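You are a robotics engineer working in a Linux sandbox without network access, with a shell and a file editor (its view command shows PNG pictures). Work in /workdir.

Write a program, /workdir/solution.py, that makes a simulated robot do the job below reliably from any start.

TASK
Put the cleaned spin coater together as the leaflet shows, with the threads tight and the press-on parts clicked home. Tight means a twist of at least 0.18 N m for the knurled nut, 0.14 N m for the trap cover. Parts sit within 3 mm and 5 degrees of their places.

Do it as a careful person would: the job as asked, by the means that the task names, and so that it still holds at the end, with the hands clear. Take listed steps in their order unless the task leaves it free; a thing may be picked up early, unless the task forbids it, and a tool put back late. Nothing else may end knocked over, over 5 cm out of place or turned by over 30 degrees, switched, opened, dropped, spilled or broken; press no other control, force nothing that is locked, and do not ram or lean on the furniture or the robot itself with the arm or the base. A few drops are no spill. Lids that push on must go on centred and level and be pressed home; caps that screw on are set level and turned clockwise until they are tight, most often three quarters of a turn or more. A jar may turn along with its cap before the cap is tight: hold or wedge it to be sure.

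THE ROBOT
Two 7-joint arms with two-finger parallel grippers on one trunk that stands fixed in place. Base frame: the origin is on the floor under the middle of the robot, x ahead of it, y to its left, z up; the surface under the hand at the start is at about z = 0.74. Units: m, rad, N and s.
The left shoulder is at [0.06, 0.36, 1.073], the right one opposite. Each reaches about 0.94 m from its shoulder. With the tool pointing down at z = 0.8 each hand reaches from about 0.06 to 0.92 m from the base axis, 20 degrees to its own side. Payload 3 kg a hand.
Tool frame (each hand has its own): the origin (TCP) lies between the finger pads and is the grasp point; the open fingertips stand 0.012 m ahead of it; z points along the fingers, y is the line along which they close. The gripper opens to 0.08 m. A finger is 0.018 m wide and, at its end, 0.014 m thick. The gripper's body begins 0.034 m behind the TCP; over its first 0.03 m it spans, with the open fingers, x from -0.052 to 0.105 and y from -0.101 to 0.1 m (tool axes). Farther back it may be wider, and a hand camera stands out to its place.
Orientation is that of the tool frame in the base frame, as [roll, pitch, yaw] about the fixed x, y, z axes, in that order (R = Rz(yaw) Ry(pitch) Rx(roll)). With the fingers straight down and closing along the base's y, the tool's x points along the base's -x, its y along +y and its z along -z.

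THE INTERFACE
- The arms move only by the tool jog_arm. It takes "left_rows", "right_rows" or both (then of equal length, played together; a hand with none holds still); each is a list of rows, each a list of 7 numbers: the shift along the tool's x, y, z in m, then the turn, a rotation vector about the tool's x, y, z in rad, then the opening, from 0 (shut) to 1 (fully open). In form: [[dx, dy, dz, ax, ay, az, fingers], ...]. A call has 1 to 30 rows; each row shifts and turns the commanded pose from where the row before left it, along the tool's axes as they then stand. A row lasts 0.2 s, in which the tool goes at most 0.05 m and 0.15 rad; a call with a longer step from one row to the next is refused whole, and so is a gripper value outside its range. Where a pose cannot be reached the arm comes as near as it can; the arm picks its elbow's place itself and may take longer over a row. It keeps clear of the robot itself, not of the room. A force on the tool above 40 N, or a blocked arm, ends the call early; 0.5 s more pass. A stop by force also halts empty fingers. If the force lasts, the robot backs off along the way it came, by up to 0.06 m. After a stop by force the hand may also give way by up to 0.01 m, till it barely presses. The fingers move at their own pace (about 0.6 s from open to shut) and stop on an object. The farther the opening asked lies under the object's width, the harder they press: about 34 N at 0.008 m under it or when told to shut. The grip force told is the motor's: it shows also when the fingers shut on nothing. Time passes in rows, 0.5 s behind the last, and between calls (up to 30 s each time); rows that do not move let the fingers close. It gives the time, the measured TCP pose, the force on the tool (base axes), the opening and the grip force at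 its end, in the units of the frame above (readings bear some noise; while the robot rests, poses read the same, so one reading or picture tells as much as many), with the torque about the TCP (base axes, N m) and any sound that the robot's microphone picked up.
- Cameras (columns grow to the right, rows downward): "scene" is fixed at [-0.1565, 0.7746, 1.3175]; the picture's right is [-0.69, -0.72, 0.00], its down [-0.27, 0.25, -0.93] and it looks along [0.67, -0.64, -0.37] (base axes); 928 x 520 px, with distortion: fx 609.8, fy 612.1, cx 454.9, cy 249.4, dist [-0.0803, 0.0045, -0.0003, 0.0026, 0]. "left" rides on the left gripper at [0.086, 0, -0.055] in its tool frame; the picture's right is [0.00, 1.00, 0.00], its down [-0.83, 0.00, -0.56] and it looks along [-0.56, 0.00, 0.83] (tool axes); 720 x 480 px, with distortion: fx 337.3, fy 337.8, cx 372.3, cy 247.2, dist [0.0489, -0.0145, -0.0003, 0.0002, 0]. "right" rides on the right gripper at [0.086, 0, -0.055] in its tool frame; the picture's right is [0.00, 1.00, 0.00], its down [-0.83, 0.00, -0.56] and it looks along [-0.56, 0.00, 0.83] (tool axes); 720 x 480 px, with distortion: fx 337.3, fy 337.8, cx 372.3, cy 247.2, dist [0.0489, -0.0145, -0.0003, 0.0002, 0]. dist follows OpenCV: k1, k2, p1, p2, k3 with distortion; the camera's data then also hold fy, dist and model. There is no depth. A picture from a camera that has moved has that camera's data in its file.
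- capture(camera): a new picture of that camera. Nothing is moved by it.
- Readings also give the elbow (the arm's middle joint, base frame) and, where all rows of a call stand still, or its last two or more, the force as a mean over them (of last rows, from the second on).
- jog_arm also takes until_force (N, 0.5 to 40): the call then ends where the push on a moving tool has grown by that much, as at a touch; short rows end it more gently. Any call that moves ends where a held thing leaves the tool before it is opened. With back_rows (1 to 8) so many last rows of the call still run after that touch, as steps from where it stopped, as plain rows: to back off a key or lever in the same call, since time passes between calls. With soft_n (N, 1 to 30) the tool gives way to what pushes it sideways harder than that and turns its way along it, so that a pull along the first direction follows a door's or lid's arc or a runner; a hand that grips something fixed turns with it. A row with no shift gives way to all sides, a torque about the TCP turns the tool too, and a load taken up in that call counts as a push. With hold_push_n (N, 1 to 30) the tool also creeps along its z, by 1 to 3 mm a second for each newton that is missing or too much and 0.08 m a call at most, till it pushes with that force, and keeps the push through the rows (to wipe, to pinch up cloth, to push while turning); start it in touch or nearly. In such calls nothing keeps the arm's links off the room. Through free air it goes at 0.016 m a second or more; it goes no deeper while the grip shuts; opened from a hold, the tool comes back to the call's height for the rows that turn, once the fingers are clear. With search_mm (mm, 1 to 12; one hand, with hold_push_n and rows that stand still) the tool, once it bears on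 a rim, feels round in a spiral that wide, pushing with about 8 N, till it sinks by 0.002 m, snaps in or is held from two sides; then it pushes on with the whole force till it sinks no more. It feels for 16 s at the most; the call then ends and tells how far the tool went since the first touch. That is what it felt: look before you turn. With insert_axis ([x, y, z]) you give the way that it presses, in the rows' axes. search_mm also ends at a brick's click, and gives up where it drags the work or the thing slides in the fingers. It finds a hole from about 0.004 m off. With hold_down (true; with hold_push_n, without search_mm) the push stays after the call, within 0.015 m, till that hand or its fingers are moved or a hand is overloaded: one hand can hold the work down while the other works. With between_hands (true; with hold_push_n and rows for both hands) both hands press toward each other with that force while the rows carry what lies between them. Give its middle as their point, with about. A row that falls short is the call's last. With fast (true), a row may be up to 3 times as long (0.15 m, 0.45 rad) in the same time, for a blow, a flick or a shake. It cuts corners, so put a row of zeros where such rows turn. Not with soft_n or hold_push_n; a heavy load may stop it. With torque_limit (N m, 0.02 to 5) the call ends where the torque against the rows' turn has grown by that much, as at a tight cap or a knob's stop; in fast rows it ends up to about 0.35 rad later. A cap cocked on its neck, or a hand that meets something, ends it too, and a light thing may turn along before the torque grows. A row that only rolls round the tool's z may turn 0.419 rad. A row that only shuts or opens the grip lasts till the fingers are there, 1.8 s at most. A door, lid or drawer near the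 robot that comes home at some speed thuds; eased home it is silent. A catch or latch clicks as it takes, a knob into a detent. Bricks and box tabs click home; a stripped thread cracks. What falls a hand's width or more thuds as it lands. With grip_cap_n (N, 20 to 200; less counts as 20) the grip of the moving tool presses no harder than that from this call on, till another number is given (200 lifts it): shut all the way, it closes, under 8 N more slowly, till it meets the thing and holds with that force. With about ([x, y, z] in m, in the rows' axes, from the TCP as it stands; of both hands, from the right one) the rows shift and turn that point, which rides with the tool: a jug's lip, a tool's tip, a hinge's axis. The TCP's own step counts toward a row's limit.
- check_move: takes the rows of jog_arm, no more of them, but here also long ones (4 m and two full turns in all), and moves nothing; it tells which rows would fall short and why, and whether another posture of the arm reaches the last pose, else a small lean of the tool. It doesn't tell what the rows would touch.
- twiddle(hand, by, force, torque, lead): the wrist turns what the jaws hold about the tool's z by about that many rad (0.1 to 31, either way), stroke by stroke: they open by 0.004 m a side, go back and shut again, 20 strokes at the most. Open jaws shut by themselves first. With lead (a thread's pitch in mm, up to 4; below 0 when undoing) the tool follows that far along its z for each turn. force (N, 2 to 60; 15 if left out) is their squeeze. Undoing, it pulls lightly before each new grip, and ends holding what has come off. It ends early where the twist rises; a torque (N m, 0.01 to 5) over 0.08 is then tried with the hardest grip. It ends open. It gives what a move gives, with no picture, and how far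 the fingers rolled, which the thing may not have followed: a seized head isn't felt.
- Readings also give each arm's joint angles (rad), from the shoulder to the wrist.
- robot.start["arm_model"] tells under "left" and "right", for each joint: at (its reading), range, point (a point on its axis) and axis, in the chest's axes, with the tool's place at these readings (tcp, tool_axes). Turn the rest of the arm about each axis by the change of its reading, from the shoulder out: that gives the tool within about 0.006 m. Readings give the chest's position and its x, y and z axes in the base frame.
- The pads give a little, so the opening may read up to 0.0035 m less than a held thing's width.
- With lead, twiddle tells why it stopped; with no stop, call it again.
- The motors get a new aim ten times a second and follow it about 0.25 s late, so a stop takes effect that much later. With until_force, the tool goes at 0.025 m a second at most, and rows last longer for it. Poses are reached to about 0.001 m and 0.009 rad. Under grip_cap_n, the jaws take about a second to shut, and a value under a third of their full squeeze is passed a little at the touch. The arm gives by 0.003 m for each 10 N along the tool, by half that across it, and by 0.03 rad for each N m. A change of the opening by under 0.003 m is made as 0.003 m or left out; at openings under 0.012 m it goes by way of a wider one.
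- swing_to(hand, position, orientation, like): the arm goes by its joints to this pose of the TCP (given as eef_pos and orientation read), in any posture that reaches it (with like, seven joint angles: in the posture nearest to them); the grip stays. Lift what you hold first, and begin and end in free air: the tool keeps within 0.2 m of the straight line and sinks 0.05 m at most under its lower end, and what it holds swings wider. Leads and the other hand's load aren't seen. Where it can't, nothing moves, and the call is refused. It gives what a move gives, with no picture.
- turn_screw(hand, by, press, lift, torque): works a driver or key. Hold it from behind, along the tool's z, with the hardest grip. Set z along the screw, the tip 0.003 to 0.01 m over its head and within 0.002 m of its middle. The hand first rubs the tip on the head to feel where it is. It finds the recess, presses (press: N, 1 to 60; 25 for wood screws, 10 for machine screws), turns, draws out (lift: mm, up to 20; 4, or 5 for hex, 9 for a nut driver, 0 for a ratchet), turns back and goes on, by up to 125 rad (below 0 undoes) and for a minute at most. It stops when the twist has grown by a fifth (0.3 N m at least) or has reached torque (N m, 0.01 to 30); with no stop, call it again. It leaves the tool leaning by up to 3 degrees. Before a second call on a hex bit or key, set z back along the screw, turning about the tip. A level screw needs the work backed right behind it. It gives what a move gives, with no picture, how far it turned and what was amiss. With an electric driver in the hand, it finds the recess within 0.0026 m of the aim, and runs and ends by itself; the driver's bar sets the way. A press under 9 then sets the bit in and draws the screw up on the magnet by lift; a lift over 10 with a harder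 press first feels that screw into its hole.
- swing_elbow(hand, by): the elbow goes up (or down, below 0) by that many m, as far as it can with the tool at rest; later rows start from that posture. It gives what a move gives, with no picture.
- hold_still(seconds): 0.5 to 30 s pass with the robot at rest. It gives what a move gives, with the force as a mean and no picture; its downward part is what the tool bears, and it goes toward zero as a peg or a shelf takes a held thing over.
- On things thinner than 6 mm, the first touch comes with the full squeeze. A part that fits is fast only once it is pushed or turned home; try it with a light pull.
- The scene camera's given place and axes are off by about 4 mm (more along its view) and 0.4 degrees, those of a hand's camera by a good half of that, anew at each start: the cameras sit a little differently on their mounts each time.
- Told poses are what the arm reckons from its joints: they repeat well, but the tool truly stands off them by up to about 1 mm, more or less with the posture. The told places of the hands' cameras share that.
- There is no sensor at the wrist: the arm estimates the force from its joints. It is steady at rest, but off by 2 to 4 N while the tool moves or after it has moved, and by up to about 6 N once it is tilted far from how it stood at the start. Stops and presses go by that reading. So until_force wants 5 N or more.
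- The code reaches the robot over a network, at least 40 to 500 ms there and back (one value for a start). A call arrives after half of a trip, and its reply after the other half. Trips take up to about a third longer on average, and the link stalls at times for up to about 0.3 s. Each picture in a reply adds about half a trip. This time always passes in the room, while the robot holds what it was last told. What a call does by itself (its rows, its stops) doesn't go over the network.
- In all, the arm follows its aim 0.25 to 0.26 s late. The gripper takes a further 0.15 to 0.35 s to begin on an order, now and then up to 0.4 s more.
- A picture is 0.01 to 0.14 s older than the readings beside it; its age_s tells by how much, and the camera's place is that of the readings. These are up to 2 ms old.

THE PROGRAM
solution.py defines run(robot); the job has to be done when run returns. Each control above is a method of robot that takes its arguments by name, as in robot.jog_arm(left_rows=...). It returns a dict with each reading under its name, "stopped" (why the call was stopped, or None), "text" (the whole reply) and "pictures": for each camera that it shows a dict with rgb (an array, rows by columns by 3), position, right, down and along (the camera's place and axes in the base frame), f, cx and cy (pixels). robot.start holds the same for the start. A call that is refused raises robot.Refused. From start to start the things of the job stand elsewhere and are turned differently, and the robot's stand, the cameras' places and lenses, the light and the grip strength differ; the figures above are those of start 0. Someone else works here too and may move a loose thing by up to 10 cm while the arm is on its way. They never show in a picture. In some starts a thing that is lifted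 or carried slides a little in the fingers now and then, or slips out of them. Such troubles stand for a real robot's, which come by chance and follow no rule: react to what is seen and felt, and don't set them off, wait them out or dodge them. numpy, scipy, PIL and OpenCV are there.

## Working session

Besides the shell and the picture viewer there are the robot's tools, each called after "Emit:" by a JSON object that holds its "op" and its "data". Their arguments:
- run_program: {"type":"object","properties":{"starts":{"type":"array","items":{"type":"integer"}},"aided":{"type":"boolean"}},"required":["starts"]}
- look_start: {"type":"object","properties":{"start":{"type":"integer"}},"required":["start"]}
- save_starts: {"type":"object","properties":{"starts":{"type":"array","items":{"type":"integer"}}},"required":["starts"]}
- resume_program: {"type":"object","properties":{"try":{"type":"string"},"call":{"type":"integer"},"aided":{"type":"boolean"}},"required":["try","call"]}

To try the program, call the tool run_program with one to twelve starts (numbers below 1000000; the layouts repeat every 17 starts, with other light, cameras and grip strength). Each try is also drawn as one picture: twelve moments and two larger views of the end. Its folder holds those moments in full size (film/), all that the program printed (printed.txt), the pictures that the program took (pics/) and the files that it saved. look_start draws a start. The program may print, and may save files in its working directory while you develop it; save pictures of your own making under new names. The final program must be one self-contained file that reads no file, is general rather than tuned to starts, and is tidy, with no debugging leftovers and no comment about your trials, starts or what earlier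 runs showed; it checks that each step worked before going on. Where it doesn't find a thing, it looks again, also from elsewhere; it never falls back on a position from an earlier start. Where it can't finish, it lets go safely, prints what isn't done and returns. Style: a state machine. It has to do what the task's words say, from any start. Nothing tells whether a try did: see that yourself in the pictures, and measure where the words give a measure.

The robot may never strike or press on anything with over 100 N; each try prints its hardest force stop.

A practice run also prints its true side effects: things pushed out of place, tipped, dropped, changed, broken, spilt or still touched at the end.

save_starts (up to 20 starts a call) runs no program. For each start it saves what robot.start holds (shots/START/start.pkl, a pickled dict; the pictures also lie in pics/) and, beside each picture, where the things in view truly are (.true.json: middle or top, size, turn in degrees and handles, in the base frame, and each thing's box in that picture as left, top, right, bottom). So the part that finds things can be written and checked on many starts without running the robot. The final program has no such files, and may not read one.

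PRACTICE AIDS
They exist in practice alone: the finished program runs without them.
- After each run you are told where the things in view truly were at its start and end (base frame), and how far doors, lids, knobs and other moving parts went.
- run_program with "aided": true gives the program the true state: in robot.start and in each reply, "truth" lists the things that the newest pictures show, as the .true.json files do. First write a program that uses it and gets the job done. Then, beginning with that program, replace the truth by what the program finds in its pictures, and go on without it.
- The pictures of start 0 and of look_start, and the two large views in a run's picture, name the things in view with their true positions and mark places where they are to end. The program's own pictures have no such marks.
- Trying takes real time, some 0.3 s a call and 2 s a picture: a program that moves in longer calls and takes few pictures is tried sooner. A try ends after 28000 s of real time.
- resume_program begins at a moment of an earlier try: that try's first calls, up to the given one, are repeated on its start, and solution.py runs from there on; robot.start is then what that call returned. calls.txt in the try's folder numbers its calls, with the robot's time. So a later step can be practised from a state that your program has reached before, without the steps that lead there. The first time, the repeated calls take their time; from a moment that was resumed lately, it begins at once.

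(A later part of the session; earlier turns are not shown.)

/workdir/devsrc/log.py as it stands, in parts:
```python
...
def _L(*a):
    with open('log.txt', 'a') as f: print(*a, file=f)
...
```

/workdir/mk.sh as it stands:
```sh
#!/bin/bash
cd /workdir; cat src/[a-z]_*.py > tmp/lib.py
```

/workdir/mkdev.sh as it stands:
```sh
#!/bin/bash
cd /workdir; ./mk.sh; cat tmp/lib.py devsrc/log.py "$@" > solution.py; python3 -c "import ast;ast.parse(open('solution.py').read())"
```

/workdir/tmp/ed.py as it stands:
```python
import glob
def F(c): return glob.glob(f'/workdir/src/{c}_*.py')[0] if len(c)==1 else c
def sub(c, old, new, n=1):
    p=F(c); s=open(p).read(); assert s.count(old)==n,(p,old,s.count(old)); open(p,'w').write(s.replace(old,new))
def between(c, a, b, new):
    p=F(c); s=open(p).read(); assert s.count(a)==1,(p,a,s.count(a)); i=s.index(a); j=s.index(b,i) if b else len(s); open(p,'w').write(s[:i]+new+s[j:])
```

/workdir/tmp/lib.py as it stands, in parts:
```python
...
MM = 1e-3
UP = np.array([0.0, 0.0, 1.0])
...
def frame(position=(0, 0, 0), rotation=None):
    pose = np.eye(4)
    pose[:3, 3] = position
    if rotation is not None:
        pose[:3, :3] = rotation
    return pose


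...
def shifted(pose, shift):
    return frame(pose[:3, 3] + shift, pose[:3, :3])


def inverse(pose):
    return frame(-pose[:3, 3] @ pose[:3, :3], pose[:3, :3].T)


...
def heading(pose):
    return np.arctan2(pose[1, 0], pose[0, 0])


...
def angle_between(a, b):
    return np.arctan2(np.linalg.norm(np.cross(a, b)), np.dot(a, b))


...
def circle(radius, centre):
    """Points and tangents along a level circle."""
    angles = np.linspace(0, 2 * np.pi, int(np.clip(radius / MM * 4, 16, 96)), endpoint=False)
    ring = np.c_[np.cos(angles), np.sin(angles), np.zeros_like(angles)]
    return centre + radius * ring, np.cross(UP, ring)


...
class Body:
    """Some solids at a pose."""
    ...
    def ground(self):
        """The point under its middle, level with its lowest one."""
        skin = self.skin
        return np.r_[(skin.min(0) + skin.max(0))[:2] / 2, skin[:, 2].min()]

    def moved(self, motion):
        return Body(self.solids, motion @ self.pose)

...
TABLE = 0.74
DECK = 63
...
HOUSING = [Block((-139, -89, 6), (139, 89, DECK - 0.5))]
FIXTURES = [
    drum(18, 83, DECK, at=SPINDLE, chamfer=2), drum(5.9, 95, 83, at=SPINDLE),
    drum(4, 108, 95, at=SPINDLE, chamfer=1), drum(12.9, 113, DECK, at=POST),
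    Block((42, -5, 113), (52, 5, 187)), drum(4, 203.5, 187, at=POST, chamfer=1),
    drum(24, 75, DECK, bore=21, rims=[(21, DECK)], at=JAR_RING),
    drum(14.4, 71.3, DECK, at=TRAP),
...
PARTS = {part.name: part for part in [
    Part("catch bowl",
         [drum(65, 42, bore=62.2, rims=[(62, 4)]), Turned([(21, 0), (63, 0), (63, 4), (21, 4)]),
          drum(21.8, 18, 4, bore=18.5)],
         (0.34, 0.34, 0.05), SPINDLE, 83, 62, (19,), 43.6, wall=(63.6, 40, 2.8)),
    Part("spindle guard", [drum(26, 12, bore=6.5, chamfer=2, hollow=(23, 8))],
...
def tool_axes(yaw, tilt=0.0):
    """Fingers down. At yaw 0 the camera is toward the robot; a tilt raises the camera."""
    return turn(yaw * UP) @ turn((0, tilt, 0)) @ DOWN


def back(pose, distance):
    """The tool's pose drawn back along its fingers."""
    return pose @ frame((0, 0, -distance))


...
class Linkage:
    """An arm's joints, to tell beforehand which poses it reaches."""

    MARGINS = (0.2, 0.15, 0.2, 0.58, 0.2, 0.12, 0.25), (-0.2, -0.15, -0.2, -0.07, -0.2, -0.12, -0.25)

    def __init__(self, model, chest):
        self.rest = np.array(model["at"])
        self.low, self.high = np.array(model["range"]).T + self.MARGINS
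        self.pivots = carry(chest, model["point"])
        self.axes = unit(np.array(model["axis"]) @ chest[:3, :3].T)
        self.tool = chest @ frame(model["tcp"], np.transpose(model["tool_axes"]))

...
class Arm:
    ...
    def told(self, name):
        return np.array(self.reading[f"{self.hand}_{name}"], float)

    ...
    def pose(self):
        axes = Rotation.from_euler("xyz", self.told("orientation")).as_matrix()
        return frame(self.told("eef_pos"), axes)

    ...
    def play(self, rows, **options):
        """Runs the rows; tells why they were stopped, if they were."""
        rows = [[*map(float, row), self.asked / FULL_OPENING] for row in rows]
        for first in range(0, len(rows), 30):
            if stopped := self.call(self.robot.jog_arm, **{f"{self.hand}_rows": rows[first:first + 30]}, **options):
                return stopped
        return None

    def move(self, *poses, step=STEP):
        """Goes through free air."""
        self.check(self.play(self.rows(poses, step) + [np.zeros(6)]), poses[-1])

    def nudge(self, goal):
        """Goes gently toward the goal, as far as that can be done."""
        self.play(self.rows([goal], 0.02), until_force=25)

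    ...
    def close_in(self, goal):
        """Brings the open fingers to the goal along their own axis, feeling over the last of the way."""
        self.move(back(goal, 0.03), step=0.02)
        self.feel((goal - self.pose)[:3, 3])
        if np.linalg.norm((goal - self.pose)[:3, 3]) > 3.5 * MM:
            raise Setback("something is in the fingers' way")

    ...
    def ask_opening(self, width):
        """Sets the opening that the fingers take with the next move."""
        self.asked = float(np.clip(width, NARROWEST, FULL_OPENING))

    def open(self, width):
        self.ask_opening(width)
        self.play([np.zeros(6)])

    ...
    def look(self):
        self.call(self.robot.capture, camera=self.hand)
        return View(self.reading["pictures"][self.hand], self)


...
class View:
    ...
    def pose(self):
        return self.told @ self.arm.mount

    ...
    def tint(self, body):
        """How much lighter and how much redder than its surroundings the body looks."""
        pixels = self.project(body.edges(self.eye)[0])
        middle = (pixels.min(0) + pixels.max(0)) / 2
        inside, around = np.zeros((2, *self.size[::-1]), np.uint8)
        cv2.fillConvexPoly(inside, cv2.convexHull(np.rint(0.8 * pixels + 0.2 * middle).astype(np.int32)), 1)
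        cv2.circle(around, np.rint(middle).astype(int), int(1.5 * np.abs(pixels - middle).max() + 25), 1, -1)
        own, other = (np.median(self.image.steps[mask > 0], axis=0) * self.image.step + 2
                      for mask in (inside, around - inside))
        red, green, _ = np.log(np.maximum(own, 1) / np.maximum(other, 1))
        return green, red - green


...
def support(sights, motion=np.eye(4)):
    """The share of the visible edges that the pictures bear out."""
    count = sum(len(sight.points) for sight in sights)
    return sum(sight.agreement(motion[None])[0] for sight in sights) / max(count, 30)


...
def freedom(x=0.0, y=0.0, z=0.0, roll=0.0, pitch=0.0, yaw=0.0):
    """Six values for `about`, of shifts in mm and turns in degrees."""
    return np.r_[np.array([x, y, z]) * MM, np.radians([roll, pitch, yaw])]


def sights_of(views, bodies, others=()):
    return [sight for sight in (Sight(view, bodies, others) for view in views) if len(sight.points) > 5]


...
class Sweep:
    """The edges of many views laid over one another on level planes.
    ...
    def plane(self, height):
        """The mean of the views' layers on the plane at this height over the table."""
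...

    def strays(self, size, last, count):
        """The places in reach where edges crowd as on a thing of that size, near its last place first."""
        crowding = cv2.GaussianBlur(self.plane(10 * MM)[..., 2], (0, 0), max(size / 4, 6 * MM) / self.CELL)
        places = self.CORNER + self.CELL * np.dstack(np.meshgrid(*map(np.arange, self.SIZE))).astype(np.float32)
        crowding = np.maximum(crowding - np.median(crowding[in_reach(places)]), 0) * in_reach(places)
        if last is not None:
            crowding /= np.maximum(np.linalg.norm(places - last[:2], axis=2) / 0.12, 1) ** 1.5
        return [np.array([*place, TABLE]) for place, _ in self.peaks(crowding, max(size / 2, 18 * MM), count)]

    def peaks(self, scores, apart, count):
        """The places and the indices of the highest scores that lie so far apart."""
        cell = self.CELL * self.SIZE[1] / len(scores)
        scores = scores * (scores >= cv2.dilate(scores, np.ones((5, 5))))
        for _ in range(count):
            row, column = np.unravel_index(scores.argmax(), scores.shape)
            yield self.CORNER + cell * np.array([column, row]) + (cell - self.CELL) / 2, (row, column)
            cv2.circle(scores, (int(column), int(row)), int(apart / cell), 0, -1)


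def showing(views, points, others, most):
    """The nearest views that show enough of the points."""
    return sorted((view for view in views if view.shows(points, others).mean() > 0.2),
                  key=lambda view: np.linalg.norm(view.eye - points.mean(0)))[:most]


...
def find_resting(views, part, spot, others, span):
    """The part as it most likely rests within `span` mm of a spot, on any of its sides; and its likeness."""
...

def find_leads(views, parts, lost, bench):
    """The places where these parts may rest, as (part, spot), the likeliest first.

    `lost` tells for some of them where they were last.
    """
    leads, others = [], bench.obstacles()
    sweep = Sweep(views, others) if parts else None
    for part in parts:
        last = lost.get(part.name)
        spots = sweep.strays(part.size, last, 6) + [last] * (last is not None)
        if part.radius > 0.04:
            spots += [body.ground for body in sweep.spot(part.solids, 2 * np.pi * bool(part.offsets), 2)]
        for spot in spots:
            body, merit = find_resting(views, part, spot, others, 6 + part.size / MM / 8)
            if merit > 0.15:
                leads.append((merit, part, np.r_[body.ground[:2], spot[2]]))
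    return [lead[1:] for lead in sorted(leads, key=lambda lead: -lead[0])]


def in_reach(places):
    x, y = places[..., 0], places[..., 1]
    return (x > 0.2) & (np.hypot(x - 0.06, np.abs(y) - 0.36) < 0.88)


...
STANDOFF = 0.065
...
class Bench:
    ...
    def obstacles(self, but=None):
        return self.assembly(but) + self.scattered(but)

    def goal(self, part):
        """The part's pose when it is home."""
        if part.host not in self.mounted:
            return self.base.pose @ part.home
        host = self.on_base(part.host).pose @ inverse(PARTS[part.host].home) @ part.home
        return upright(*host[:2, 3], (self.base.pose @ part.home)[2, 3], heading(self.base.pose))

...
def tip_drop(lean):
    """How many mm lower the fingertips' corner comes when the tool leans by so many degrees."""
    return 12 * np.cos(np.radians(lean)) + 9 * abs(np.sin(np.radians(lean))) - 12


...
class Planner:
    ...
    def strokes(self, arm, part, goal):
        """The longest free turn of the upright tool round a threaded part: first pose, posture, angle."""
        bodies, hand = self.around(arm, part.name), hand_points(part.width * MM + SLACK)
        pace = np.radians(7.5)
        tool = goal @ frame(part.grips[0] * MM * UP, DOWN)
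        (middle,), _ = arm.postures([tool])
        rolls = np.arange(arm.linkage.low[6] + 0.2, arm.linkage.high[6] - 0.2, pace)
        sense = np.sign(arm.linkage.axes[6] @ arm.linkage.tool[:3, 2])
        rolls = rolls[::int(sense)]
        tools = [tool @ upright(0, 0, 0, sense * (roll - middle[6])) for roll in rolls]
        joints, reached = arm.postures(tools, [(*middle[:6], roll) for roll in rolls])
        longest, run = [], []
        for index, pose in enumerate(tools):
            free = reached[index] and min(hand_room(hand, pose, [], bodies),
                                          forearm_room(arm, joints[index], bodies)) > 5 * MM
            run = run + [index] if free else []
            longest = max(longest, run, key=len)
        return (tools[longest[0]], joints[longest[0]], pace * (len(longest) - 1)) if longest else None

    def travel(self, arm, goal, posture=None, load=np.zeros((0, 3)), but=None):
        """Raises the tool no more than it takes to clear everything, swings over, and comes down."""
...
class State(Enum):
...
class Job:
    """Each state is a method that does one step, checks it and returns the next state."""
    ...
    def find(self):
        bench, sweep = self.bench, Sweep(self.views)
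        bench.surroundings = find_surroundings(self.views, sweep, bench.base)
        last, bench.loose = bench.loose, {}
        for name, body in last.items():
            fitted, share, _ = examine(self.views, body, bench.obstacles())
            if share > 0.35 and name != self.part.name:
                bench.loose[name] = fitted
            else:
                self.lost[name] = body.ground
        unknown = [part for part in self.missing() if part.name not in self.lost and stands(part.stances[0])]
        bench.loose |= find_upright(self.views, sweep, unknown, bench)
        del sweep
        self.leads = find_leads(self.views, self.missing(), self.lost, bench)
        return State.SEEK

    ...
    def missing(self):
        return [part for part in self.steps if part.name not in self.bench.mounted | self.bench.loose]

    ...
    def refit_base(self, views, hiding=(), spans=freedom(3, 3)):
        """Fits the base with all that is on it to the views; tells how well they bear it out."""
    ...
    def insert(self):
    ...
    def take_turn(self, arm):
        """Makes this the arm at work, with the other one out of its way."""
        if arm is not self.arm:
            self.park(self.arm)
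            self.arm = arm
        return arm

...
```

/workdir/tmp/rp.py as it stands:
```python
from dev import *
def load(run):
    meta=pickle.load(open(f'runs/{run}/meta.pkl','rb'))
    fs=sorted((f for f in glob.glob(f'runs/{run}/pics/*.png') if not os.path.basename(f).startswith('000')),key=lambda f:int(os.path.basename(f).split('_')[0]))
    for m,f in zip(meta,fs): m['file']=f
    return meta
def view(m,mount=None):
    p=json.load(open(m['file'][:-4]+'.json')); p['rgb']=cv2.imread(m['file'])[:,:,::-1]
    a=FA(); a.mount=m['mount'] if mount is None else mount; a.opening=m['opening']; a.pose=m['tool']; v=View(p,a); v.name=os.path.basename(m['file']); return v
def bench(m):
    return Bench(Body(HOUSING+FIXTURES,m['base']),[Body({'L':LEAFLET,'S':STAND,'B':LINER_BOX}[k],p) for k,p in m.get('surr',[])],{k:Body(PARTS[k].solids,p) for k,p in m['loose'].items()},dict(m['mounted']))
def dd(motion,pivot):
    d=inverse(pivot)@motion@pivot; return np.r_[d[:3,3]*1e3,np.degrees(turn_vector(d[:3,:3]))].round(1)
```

```bash
cd /workdir && cp -r src src_ctx8 && cat > tmp/e1.py <<'E'
from ed import *
sub('d',"MARGINS = (0.2, 0.15, 0.2, 0.58, 0.2, 0.12, 0.25), (-0.2, -0.15, -0.2, -0.07, -0.2, -0.12, -0.25)",
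        "MARGINS = (0.2, 0.15, 0.2, 0.58, 0.2, 0.12, 0.4), (-0.2, -0.15, -0.2, -0.07, -0.2, -0.12, -0.35)")
sub('g',"np.arange(arm.linkage.low[6] + 0.2, arm.linkage.high[6] - 0.2, pace)","np.arange(arm.linkage.low[6] + 0.1, arm.linkage.high[6] - 0.1, pace)")
# tint guard
sub('e',"""        own, other = (np.median(""","""        if not (inside.any() and (around > inside).any()):
            return 0.0, 0.0
        own, other = (np.median(""")
sub('e',"for mask in (inside, around - inside))","for mask in (inside, around > inside))")
# strays
between('f','    def strays(','    def peaks(','''    def strays(self, floor, area, size, near, count):
        """The places on a floor where edges crowd as on a thing of that size, those near some points first.

        area(places) tells which places belong to the floor.
        """
        crowding = cv2.GaussianBlur(self.plane(floor + 10 * MM)[..., 2], (0, 0), max(size / 4, 6 * MM) / self.CELL)
        places = self.CORNER + self.CELL * np.dstack(np.meshgrid(*map(np.arange, self.SIZE))).astype(np.float32)
        inside, distances = area(places), np.inf
        for point in near:
            distances = np.minimum(distances, np.linalg.norm(places - point[:2], axis=2))
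        scores = (crowding - np.median(crowding[inside])) * inside / np.maximum(distances / 0.12, 1) ** 1.5
        return [np.array([*place, TABLE + floor]) for place, _ in self.peaks(scores, max(size / 2, 18 * MM), count)]

''')
between('f','def find_leads(','def in_reach(','''def find_leads(views, parts, lost, bench, count):
    """The places where these parts may rest, as (part, spot), the likeliest first.

    `lost` tells for some of them where they were last. These may also have fallen on the base's deck.
    """
    leads, others = [], bench.obstacles()
    table = Sweep(views, others) if parts else None
    for part in parts:
        last, offers = lost.get(part.name), []
        if last is None:
            spots = table.strays(0, in_reach, part.size, [body.ground for body in others], count)
        else:
            deck = Sweep(views, [Body(FIXTURES, bench.base.pose), *others[1:]])
            spots = [last, *table.strays(0, in_reach, part.size, [last], count),
                     *deck.strays(DECK * MM, bench.over_deck, part.size, [last], count // 3)]
        if part.radius > 0.04:
            spots += [body.ground for body in table.spot(part.solids, 2 * np.pi * bool(part.offsets), 2)]
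        for spot in spots:
            body, merit = find_resting(views, part, spot, others, 6 + part.size / MM / 8)
            if merit > 0.15:
                offers.append((merit, part, np.r_[body.ground[:2], spot[2]]))
        leads += sorted(offers, key=lambda lead: -lead[0])[:5]
    return [lead[1:] for lead in sorted(leads, key=lambda lead: -lead[0])]


''')
sub('g','''    def goal(self, part):
''','''    def over_deck(self, places):
        local = (places[..., :2] - self.base.pose[:2, 3]) @ self.base.pose[:2, :2]
        return (np.abs(local) < HOUSING[0].half[:2]).all(-1)

    def goal(self, part):
''')
sub('h',"self.leads = find_leads(self.views, self.missing(), self.lost, bench)","self.leads = find_leads(self.views, self.missing(), self.lost, bench, 6 + 4 * self.setbacks[self.part.name])")
E
cd tmp && python3 e1.py && cd .. && ./mk.sh && cat > tmp/k7.py <<'E'
from rp import *
import sys
def trial(run,first,name,count=10,show=False):
    M=load(run); S=M[first-1:first+17]; k=first+17
    while M[k]['state']=='calibrate': k+=1
    b=bench(M[k]); b.loose.pop(name,None); tr={}
    for m in S:
        t=m['truth']; t=t['things'] if isinstance(t,dict) else t
        for x in t or []: tr[{'coater lid':'lid'}.get(x['name'],x['name'])]=x
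    lost={}
    for m in M[:first+17][::-1]:
        if name in m['loose']: lost[name]=Body(PARTS[name].solids,m['loose'][name]).ground; break
    mount={m['hand']:m['mount'] for m in M[:k+1]}|{M[k]['hand']:M[k]['mount']}
    if first==1: mount={m['hand']:m['mount'] for m in M[:60]}
    vs=[view(m,mount[m['hand']]) for m in S]; t0=time.time(); res=[]
    fr=lib.find_resting
    def spy(views,part,spot,others,span):
        body,mer=fr(views,part,spot,others,span)
        if body is not None:
            v=showing(views,circle(12*MM,spot+10*MM*UP)[0],others,4); res.append((mer,body.centre*1e3,np.degrees(angle_between(body.pose[:3,2],UP)),support(sights_of(v,[body],others)),np.median([x.tint(body) for x in v],axis=0)))
        return body,mer
    lib.find_resting=spy; leads=lib.find_leads(vs,[PARTS[name]],lost,b,count); lib.find_resting=fr
    print(run,first,name,tr.get(name,{}).get('centre'),tr.get(name,{}).get('tilt'),PARTS[name].tint,'%.0fs'%(time.time()-t0))
    for r in sorted(res,key=lambda r:-r[0])[:4]: print('   %.2f'%r[0],r[1].round(),'tilt %.0f sup %.2f'%r[2:4],r[4])
    print('   deck:',['%.2f/%.2f'%(r[0],r[3]) for r in res if r[1][2]>800])
if __name__=='__main__':
    for a in (('025_start1',1,'resist syringe',6),('025_start1',70,'large chuck'),('025_start4',157,'bronze element'),('025_start9',261,'medium chuck'),('025_start9',194,'small chuck',14),('025_start8',170,'trap cover')): trial(*a)
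E
python3 tmp/k7.py
```

```text
025_start1 1 resist syringe [0.335, -0.172, 0.751] 90 (-0.5, -0.4, 0.6) 20s
   0.43 [ 336. -171.  751.] tilt 90 sup 0.46 [-0.37  0.49]
   -0.05 [898. 254. 751.] tilt 90 sup 0.35 [ 0.25 -0.01]
   -0.07 [ 865. -151.  751.] tilt 90 sup 0.33 [ 0.37 -0.04]
   -0.16 [594. -19. 763.] tilt 55 sup 0.23 [-0.57 -0.02]
   deck: []
025_start1 70 large chuck [0.505, 0.142, 0.814] 0 (-2, -0.6, 0.04) 38s
   0.82 [505. 142. 821.] tilt 0 sup 0.82 [-0.97  0.05]
   0.31 [405. 316. 765.] tilt 90 sup 0.32 [-0.48 -0.01]
   0.30 [508. 289. 765.] tilt 90 sup 0.38 [-0.22  0.  ]
   0.26 [336. 245. 765.] tilt 90 sup 0.27 [-0.51  0.  ]
   deck: ['0.82/0.82', '0.09/0.26', '0.10/0.27']
025_start4 157 bronze element [0.67, -0.026, 0.815] 0 (-0.7, -0.25, 0.35) 12s
   0.64 [670. -27. 815.] tilt 180 sup 0.65 [-0.42  0.32]
   0.06 [638. -18. 820.] tilt 90 sup 0.25 [-0.76  0.07]
   0.04 [ 577. -141.  749.] tilt 90 sup 0.44 [ 0.59 -0.2 ]
   -0.02 [646. -63. 749.] tilt 90 sup 0.27 [-0.24  0.01]
   deck: ['0.06/0.25', '-0.11/0.29', '0.64/0.65', '-0.14/0.26']
025_start9 261 medium chuck [0.544, 0.073, 0.814] 180 (-1.8, -0.3, 0.05) 29s
   0.61 [544.  74. 807.] tilt 180 sup 0.63 [-1.98  0.11]
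   0.41 [536.  74. 822.] tilt 0 sup 0.41 [-1.62  0.07]
   0.31 [696.  64. 744.] tilt 180 sup 0.31 [-1.    0.04]
   0.28 [579.   2. 756.] tilt 66 sup 0.29 [-0.18  0.01]
   deck: ['0.41/0.41', '0.61/0.63', '-0.09/0.28']
025_start9 194 small chuck [0.7, 0.063, 0.747] 90 (-1.8, -0.6, 0.02) 14s
   0.59 [701.  63. 747.] tilt 90 sup 0.63 [-1.7   0.13]
   0.17 [619.  -1. 810.] tilt 90 sup 0.23 [-1.88 -0.11]
   0.14 [ 613. -184.  747.] tilt 90 sup 0.17 [-0.39  0.05]
   0.09 [ 641. -208.  747.] tilt 90 sup 0.15 [-0.03 -0.05]
   deck: ['-0.11/0.29', '-0.08/0.33', '0.17/0.23', '0.00/0.31']
025_start8 170 trap cover [0.673, -0.176, 0.761] 180 (0, 0.55, -0.09) 23s
   0.48 [ 676. -176.  761.] tilt 180 sup 0.54 [-0.17  0.04]
   0.38 [624. -39. 759.] tilt 90 sup 0.40 [0.01 0.  ]
   0.30 [667. -76. 759.] tilt 90 sup 0.33 [-0.05  0.01]
   0.28 [723.  80. 759.] tilt 90 sup 0.35 [-0.26  0.03]
   deck: ['0.19/0.21', '0.18/0.23', '0.18/0.21']
```

```bash
cd /workdir && python3 - <<'E'
import sys; sys.path.insert(0,'tmp')
from rp import *
M=load('023_start88')
for i,m in enumerate(M):
    if m['state']=='shove':
        T_=inverse(m['base'])@m['tool']; print(i+1,m['hand'],'base',m['base'][:2,3]*1e3,'%.1f'%np.degrees(heading(m['base'])),'tool in base',T_[:3,3]*1e3,'z',T_[:3,2],'x',T_[:3,0])
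print([ (m['n'],m['base'][:2,3].round(3).tolist()) for m in M if m['state']=='approach'][:1])
E
grep -E "^(SHOVE|APPROACH catch)" runs/023_start88/log.txt; cat tmp/map.py | head -30; python3 tmp/map.py 3 0 2 12
```

```text
34 right base [ 855.74 -215.74] -14.7 tool in base [-35.83   0.05 144.7 ] z [ 0.14  0.   -0.99] x [-0.99 -0.   -0.14]
63 right base [ 822.72 -212.87] -14.0 tool in base [-35.74   0.25 145.  ] z [ 0.14  0.01 -0.99] x [-0.99  0.   -0.14]
87 right base [ 785.7  -207.83] -13.2 tool in base [-37.43   0.59 145.5 ] z [ 0.14 -0.   -0.99] x [-0.99 -0.   -0.14]
111 right base [ 747.87 -201.96] -12.8 tool in base [-37.22   0.14 145.7 ] z [ 0.14 -0.   -0.99] x [-0.99  0.   -0.14]
162 right base [ 706.9 -194.6] -12.4 tool in base [ 23.54 123.11 113.8 ] z [ 0.   -0.26 -0.96] x [ 0.   -0.96  0.26]
[(135, [0.707, -0.194])]
SHOVE catch bowl t=235 call=125 pic=33
SHOVE catch bowl t=485 call=249 pic=62
SHOVE catch bowl t=687 call=351 pic=86
SHOVE catch bowl t=869 call=444 pic=110
APPROACH catch bowl t=1057 call=541 pic=134
SHOVE lid t=1302 call=669 pic=161
from p1 import *
import sys
def draw(b,title):
    S=520; im=np.full((int(1.05*S*.95),int(1.5*S*.8),3),255,np.uint8)
    px=lambda p:np.c_[(0.6-p[:,1])*S,(1.15-p[:,0])*S].astype(int)
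    for name,body in [('base',b.base)]+[('',x) for x in b.surroundings]+list(b.loose.items()):
        q=px(body.skin); cv2.polylines(im,[cv2.convexHull(q)],True,(0,0,0) if name else (150,150,150),1)
        if name: cv2.putText(im,name.split()[-1][:4]+name[0]*('chuck' in name),tuple(px(body.centre[None])[0]+(4,-4)),0,.4,(0,0,200),1)
    for f in FIXTURES[:1]+FIXTURES[3:4]: cv2.circle(im,tuple(px(carry(b.base.pose,f.centre)[None])[0]),6,(255,0,0),1)
    for s in (-1,1): cv2.circle(im,tuple(px(np.array([[.06,s*.36]]))[0]),int(.8*S),(0,180,0),1)
    cv2.putText(im,title,(5,15),0,.6,(0,0,0),1); return im
sheet([draw(setup(int(n))[0],n) for n in sys.argv[1:]],2)
```

View /workdir/tmp/a.png

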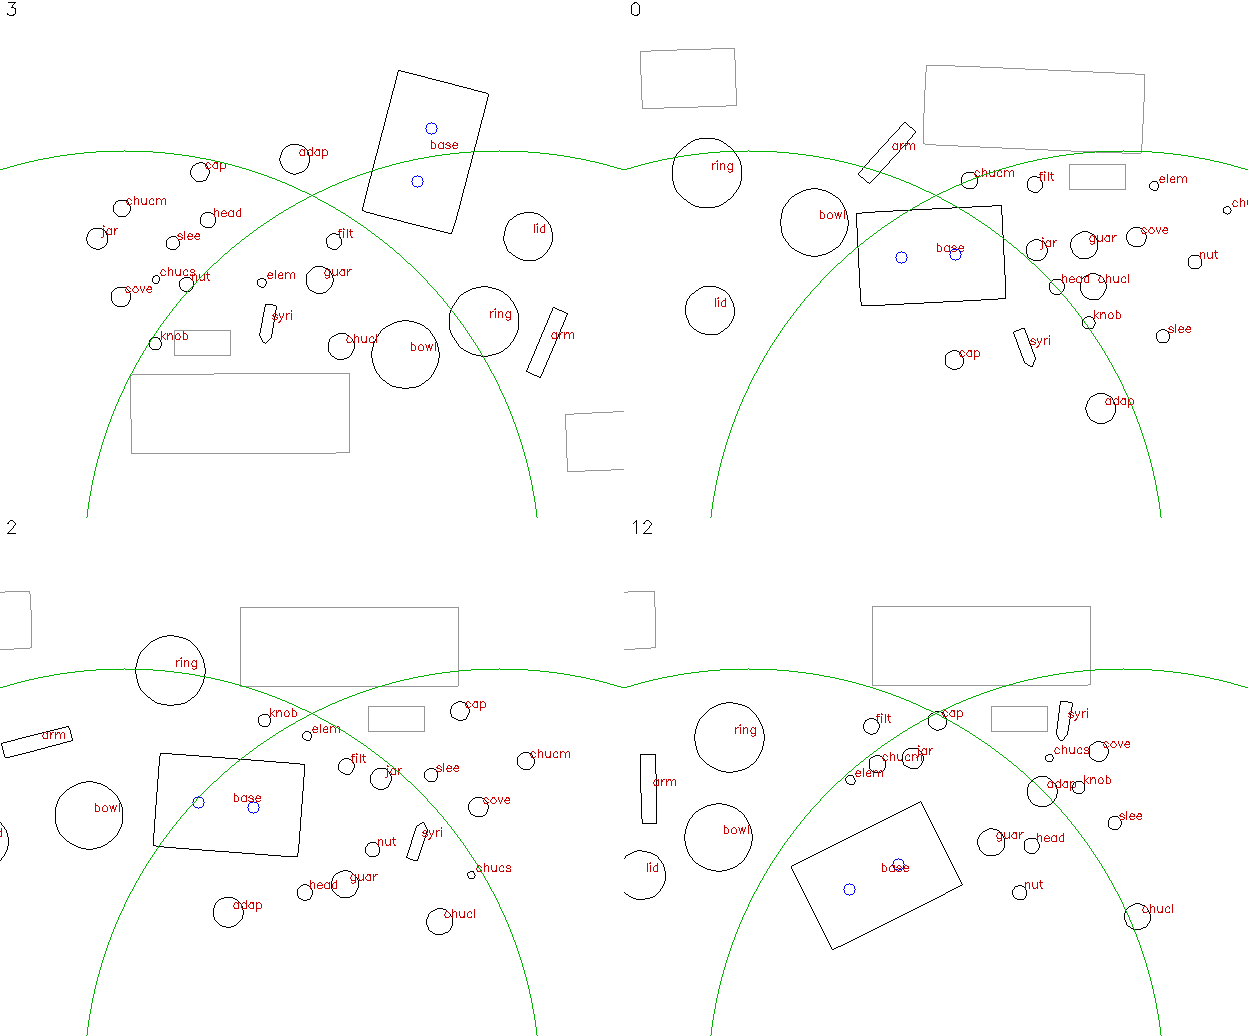

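```bash
cd /workdir
cat > devsrc/x4.py <<'E'

def _tb_(j):
    j.arm.look(); t = j.arm.reading['truth']; t = t['things'] if isinstance(t, dict) else t
    x = [x for x in t if x['name'] == 'coater base'][0]; _L('   base', x['centre'], x['yaw'], x['tilt'], x['foot_top_z'])
    return x
def _shx(self):
    arm = self.take_turn(self.arms[1]); b = self.bench
    def at(x, z, lean): return b.base.pose @ frame(np.array([x, 0, z + tip_drop(lean)]) * MM, tool_axes(0, np.radians(lean)))
    first = True
    for name, x, z, lean, op, shut, lifts, n in (('hook', -58 + 14.2 + 9 + 5, 80, 8, 22, 0, [0] * 11, 11), ('grip6', -58 + 13, 79, 8, 46, 1, [0] * 8, 8),
            ('grip6 lift', -58 + 13, 79, 8, 46, 1, [1.5, 1.5] + [0] * 6, 8), ('hook low', -58 + 14.2 + 9 + 7, 79, -8, 22, 0, [0] * 10, 10)):
        _L('==', name); T0 = at(x, z, lean); arm.ask_opening(op * MM)
        try:
            self.planner.travel(arm, back(T0, STANDOFF)) if first else arm.move(back(T0, STANDOFF))
            first = False
            self.refit_base([arm.look()], spans=freedom(14, 14, yaw=8)); _tb_(self); T0 = at(x, z, lean)
            arm.move(back(T0, STANDOFF)); arm.close_in(T0)
        except Setback as e: _L('   setback', e); continue
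        course = -b.base.pose[:3, 0]; p0 = arm.pose
        if shut: arm.shut()
        for k in range(n):
            r = arm.play([(*((5 * course + lifts[k] * UP) * MM) @ p0[:3, :3], 0, 0, 0)])
            d = (arm.pose - p0)[:3, 3] * 1e3 @ b.base.pose[:3, :3]
            _L('   ', k, 'd', d, 'F', arm.told('ft_force') @ b.base.pose[:3, :3], 'M', arm.told('torque') * 10, 'op %.1f' % (arm.opening * 1e3), (r or '')[:40])
        _tb_(self)
        b.base = b.base.moved(frame(max((arm.pose - p0)[:3, 3] @ course - 0.005 * (not shut), 0) * course))
        if shut: arm.nudge(shifted(arm.pose, -4 * MM * course - sum(lifts) * MM * UP)); arm.open(0.046)
        else: arm.nudge(shifted(arm.pose, -9 * MM * course))
        arm.nudge(back(arm.pose, STANDOFF))
    return State.DONE
Job.shove = _shx
E
python3 tmp/res.py 023_start88 'SHOVE catch' 0 19 devsrc/x4.py
```

```text
SHOVE catch bowl t=235 call=125 pic=33
```

Emit:
{"op": "resume_program", "data": {"try": "023_start88", "call": 125, "aided": true}}

```text
start 88: the program crashed; ended at 236 s after 0 calls; force stops 0; side effects: none; picture: runs/026_start88/film.png
truly, at the start (base frame, m): coater base middle [0.856, -0.218, 0.842], turned -15.0 degrees; catch bowl middle [0.466, -0.18, 0.761], turned 89.0 degrees; spindle guard middle [0.61, -0.014, 0.746], turned -78.0 degrees; fragment adapter middle [0.843, 0.033, 0.745], turned 43.0 degrees; splash ring middle [0.53, -0.331, 0.759], turned 90.0 degrees; coater lid middle [0.693, -0.416, 0.753], turned -101.0 degrees; post sleeve middle [0.681, 0.268, 0.769], turned 11.0 degrees; dispense arm middle [0.49, -0.452, 0.748], turned -23.0 degrees; syringe filter middle [0.684, -0.042, 0.762], turned 40.0 degrees; bronze element middle [0.606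, 0.097, 0.752], turned 94.0 degrees; waste jar middle [0.69, 0.414, 0.765], turned 0.0 degrees; medium chuck middle [0.748, 0.367, 0.751], turned -77.0 degrees; small chuck middle [0.612, 0.301, 0.751], turned -176.0 degrees; large chuck middle [0.482, -0.056, 0.751], turned -39.0 degrees; knurled nut middle [0.603, 0.242, 0.748], turned 135.0 degrees; resist syringe middle [0.527, 0.085, 0.751], turned 170.0 degrees
truly, at the end (base frame, m): coater base middle [0.856, -0.218, 0.842], turned -15.0 degrees; catch bowl middle [0.466, -0.18, 0.761], turned 89.0 degrees; spindle guard middle [0.61, -0.014, 0.746], turned -78.0 degrees; fragment adapter middle [0.843, 0.033, 0.745], turned 43.0 degrees; splash ring middle [0.53, -0.331, 0.759], turned 90.0 degrees; coater lid middle [0.693, -0.416, 0.753], turned -101.0 degrees; post sleeve middle [0.681, 0.268, 0.769], turned 11.0 degrees; dispense arm middle [0.49, -0.452, 0.748], turned -23.0 degrees; syringe filter middle [0.684, -0.042, 0.762], turned 40.0 degrees; bronze element middle [0.606, 0.097, 0.752], turned 94.0 degrees; waste jar middle [0.69, 0.414, 0.765], turned 0.0 degrees; medium chuck middle [0.748, 0.367, 0.751], turned -77.0 degrees; small chuck middle [0.612, 0.301, 0.751], turned -176.0 degrees; large chuck middle [0.482, -0.056, 0.751], turned -39.0 degrees; knurled nut middle [0.603, 0.242, 0.748], turned 135.0 degrees; resist syringe middle [0.527, 0.085, 0.751], turned 170.0 degrees
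Traceback (most recent call last):
  File "solution.py", line 2395, in run
    j.run(State[S['state']])
    ~~~~~^^^^^^^^^^^^^^^^^^^
  File "solution.py", line 1808, in run
    state = getattr(self, state.name.lower())()
  File "solution.py", line 2402, in _shx
    arm = self.take_turn(self.arms[1]); b = self.bench
  File "solution.py", line 2259, in take_turn
    self.park(self.arm)
    ~~~~~~~~~^^^^^^^^^^
  File "solution.py", line 2265, in park
    self.planner.travel(arm, park_pose(arm.side))
    ~~~~~~~~~~~~~~~~~~~^^^^^^^^^^^^^^^^^^^^^^^^^^
  File "solution.py", line 1735, in travel
    arm.swing(end, last)
    ~~~~~~~~~^^^^^^^^^^^
  File "solution.py", line 2324, in _sw
    t = _clock(); q = self.told('joint angles'); h0 = len(self.heard)
  File "solution.py", line 2284, in _clock
    return max(a.reading.get('clock', 0) for a in _J['j'].arms)
                                                  ~~^^^^^
KeyError: 'j'
```

```bash
cd /workdir && sed -i "s/^    arm = self.take_turn(self.arms\[1\]); b = self.bench/    _J['j'] = self; _J['state'] = 'shove'; arm = self.take_turn(self.arms[1]); b = self.bench/" devsrc/x4.py && grep -n "_J\['j'\] = self" devsrc/x4.py && python3 tmp/res.py 023_start88 'SHOVE catch' 0 19 devsrc/x4.py
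```

```text
7:    _J['j'] = self; _J['state'] = 'shove'; arm = self.take_turn(self.arms[1]); b = self.bench
SHOVE catch bowl t=235 call=125 pic=33
```

Emit:
{"op": "resume_program", "data": {"try": "023_start88", "call": 125, "aided": true}}

```text
start 88: the program ran to its end; ended at 549 s after 178 calls; force stops 0; side effects: none; picture: runs/027_start88/film.png
truly, at the start (base frame, m): coater base middle [0.856, -0.218, 0.842], turned -15.0 degrees; catch bowl middle [0.466, -0.18, 0.761], turned 89.0 degrees; spindle guard middle [0.61, -0.014, 0.746], turned -78.0 degrees; fragment adapter middle [0.843, 0.033, 0.745], turned 43.0 degrees; splash ring middle [0.53, -0.331, 0.759], turned 90.0 degrees; coater lid middle [0.693, -0.416, 0.753], turned -101.0 degrees; post sleeve middle [0.681, 0.268, 0.769], turned 11.0 degrees; dispense arm middle [0.49, -0.452, 0.748], turned -23.0 degrees; syringe filter middle [0.684, -0.042, 0.762], turned 40.0 degrees; bronze element middle [0.606, 0.097, 0.752], turned 94.0 degrees; waste jar middle [0.69, 0.414, 0.765], turned 0.0 degrees; medium chuck middle [0.748, 0.367, 0.751], turned -77.0 degrees; small chuck middle [0.612, 0.301, 0.751], turned -176.0 degrees; large chuck middle [0.482, -0.056, 0.751], turned -39.0 degrees; knurled nut middle [0.603, 0.242, 0.748], turned 135.0 degrees; resist syringe middle [0.527, 0.085, 0.751], turned 170.0 degrees
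truly, at the end (base frame, m): coater base middle [0.764, -0.203, 0.842], turned -13.0 degrees; catch bowl middle [0.466, -0.18, 0.761], turned 89.0 degrees; spindle guard middle [0.61, -0.014, 0.746], turned -78.0 degrees; fragment adapter middle [0.843, 0.033, 0.745], turned 43.0 degrees; splash ring middle [0.53, -0.331, 0.759], turned 90.0 degrees; coater lid middle [0.693, -0.416, 0.753], turned -101.0 degrees; post sleeve middle [0.681, 0.268, 0.769], turned 11.0 degrees; dispense arm middle [0.49, -0.452, 0.748], turned -23.0 degrees; syringe filter middle [0.684, -0.042, 0.762], turned 40.0 degrees; bronze element middle [0.606, 0.097, 0.752], turned 94.0 degrees; waste jar middle [0.69, 0.414, 0.765], turned 0.0 degrees; medium chuck middle [0.748, 0.367, 0.751], turned -77.0 degrees; small chuck middle [0.612, 0.301, 0.751], turned -176.0 degrees; knurled nut middle [0.603, 0.242, 0.748], turned 135.0 degrees; resist syringe middle [0.527, 0.085, 0.751], turned 170.0 degrees; syringe head middle [0.726, 0.201, 0.751], turned -151.0 degrees
catch bowl: 1.00125 is not a number from 0 to 1
Not done: catch bowl, spindle guard, large chuck, fragment adapter, splash ring, lid, speed knob, waste jar, bronze element, vent cap, trap cover, small chuck, medium chuck, post sleeve, dispense arm, knurled nut, syringe filter, resist syringe, syringe head.
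```

```bash
cd /workdir && grep -v -E "^    (rest|fit)" runs/027_start88/log.txt | cut -c1-150 | head -70
```

```text
  !!NOTE catch bowl shove 1.00125 is not a number from 0 to 1
RECOVER catch bowl t=241 call=3 pic=0
SURVEY catch bowl t=242 call=4 pic=0
FIND catch bowl t=333 call=69 pic=18
    rss 336 cpu 198
    missing ['catch bowl', 'resist syringe'] 3 base [ 855.5 -216.6  739.6] -14.7
SEEK catch bowl t=333 call=69 pic=18
SEEK catch bowl t=394 call=89 pic=23
SEEK catch bowl t=435 call=110 pic=28
CHOOSE catch bowl t=435 call=110 pic=28
    shove right [-154.8   40.6    0. ] op 22.0 room 6.7
== hook
    MOVE ERR 18.9 mm 5 mrad move [0.2 1.2 0.1 0.5 0.  1.5 0.4] clock: 468.2 left_eef_pos: [0.34, 0.5796, 1.0799] left_orientation: [3.14, -0.002, 3.13
   setback the arm fell short
== grip6
   base [0.856, -0.218, 0.842] -15.0 0 [0.74, 0.943]
    play {'until_force': 8.0} 7  F [0.4 1.1 2.3] Mz 0.03 op 45.8   
    0 d [-0.2 -0.5 -0.2] F [19.3  6.2  2. ] M [-1.8 -1.8  0.8] op 35.0 
    1 d [-3.5 -1.  -0.3] F [20.3  5.5  1.1] M [-1.6 -4.4 -0.5] op 35.0 
    2 d [-8.2 -2.  -0.5] F [21.3  2.4  1.9] M [-0.8 -4.6  0.2] op 35.0 
    3 d [-12.4  -2.6  -0.6] F [23.1  2.5  1.7] M [-2.4 -3.1  0.5] op 35.3 
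    4 d [-17.3  -3.1  -1. ] F [24.7  1.6  1. ] M [-1.6 -3.2  0.8] op 35.3 
    5 d [-23.   -3.1  -1.1] F [23.7  1.5  0.7] M [-2.3 -2.6  0.6] op 35.3 
    6 d [-27.6  -3.6  -1.2] F [22.8  0.8 -1.1] M [-0.6 -2.4  0.7] op 35.7 
    7 d [-33.5  -3.7  -1.4] F [22.5  0.8 -0.6] M [-1.2 -2.4  0.4] op 35.7 
   base [0.825, -0.213, 0.842] -14.0 0 [0.74, 0.943]
    play {'until_force': 25} 1  F [ 8.4 -6.2  0.3] Mz 0.00 op 35.7   
    play {'until_force': 25} 4  F [ 0.4  1.2 -0.2] Mz 0.08 op 45.5   
== grip6 lift
   base [0.825, -0.213, 0.842] -14.0 0 [0.74, 0.943]
    play {'until_force': 8.0} 6  F [ 0.2 -0.6  1.4] Mz 0.11 op 45.5   
    0 d [ 0.  -0.4  0.4] F [19.2  5.1 -5. ] M [ 0.2 -2.   1.4] op 35.0 
    1 d [-3.8 -1.2  0.2] F [20.6  3.7 -7.9] M [-1.3 -3.7  0. ] op 35.0 
    2 d [-9.1 -2.3  0.4] F [18.7  2.9 -8.3] M [ 0.1 -3.   1.1] op 35.3 
    3 d [-14.4  -2.8   0.1] F [16.4  2.5 -8.9] M [-2.3 -4.9  0. ] op 35.3 
    4 d [-19.2  -3.5   0.1] F [16.5  0.1 -9.4] M [-2.2 -4.9 -0.5] op 35.3 
    5 d [-23.8  -3.8   0.3] F [17.4  1.4 -8. ] M [-3.2 -4.4  0. ] op 35.3 
    6 d [-29.   -3.5   0.3] F [18.5 -0.4 -7.9] M [-0.6 -4.4  0.3] op 35.3 
    7 d [-33.7  -3.7   0.3] F [19.5  0.1 -8.2] M [-0.8 -4.5 -0.4] op 35.7 
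   base [0.793, -0.208, 0.842] -14.0 0 [0.74, 0.943]
    play {'until_force': 25} 1  F [ 3.3 -5.6  2.1] Mz -0.02 op 35.3   
    play {'until_force': 25} 4  F [0.3 2.2 0.9] Mz 0.10 op 46.5   
== hook low
   base [0.793, -0.208, 0.842] -14.0 0 [0.74, 0.943]
    play {'until_force': 8.0} 6  F [0.  0.8 2.5] Mz 0.03 op 22.4   
    0 d [-4.3  0.1  0.2] F [0.3 1.1 1.2] M [-1.   0.  -0.3] op 22.4 
    1 d [-6.4 -0.2  0.4] F [7.6 0.7 0.2] M [-0.6 -0.5 -0.9] op 22.7 
    2 d [-7.4 -0.5  1.2] F [22.4  5.2 -2.5] M [-0.6 -0.5 -2.6] op 23.4 
    3 d [-9.9 -1.1  2.8] F [25.9  4.6 -0.3] M [-0.9 -0.5 -1.6] op 23.8 
    4 d [-13.9  -1.8   4.3] F [25.9  3.3  1.5] M [-0.4 -0.9 -1.3] op 23.8 
    5 d [-19.   -2.4   5.9] F [26.1  1.   3.6] M [-1.  -0.1 -0.5] op 24.1 
    6 d [-22.   -2.6   6.7] F [30.3  1.1  3.1] M [-0.1 -1.1 -0.5] op 24.1 
    7 d [-26.6  -2.8   7.4] F [30.  -0.3  5.6] M [ 0.5  0.1 -0.6] op 24.1 
    8 d [-31.6  -3.3   8. ] F [30.3 -0.2  6.4] M [ 0.1 -1.1 -0.7] op 24.5 
    9 d [-35.7  -3.    8.7] F [30.8 -1.9  7.2] M [ 0.8 -0.4  0. ] op 24.5 
   base [0.766, -0.203, 0.842] -13.0 0 [0.74, 0.943]
    play {'until_force': 25} 1  F [ 9.2 -7.   8.5] Mz 0.06 op 23.4   
    play {'until_force': 25} 4  F [0.2 1.7 1.4] Mz -0.05 op 22.4  row 2 (right hand): TOUCH; the  
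```

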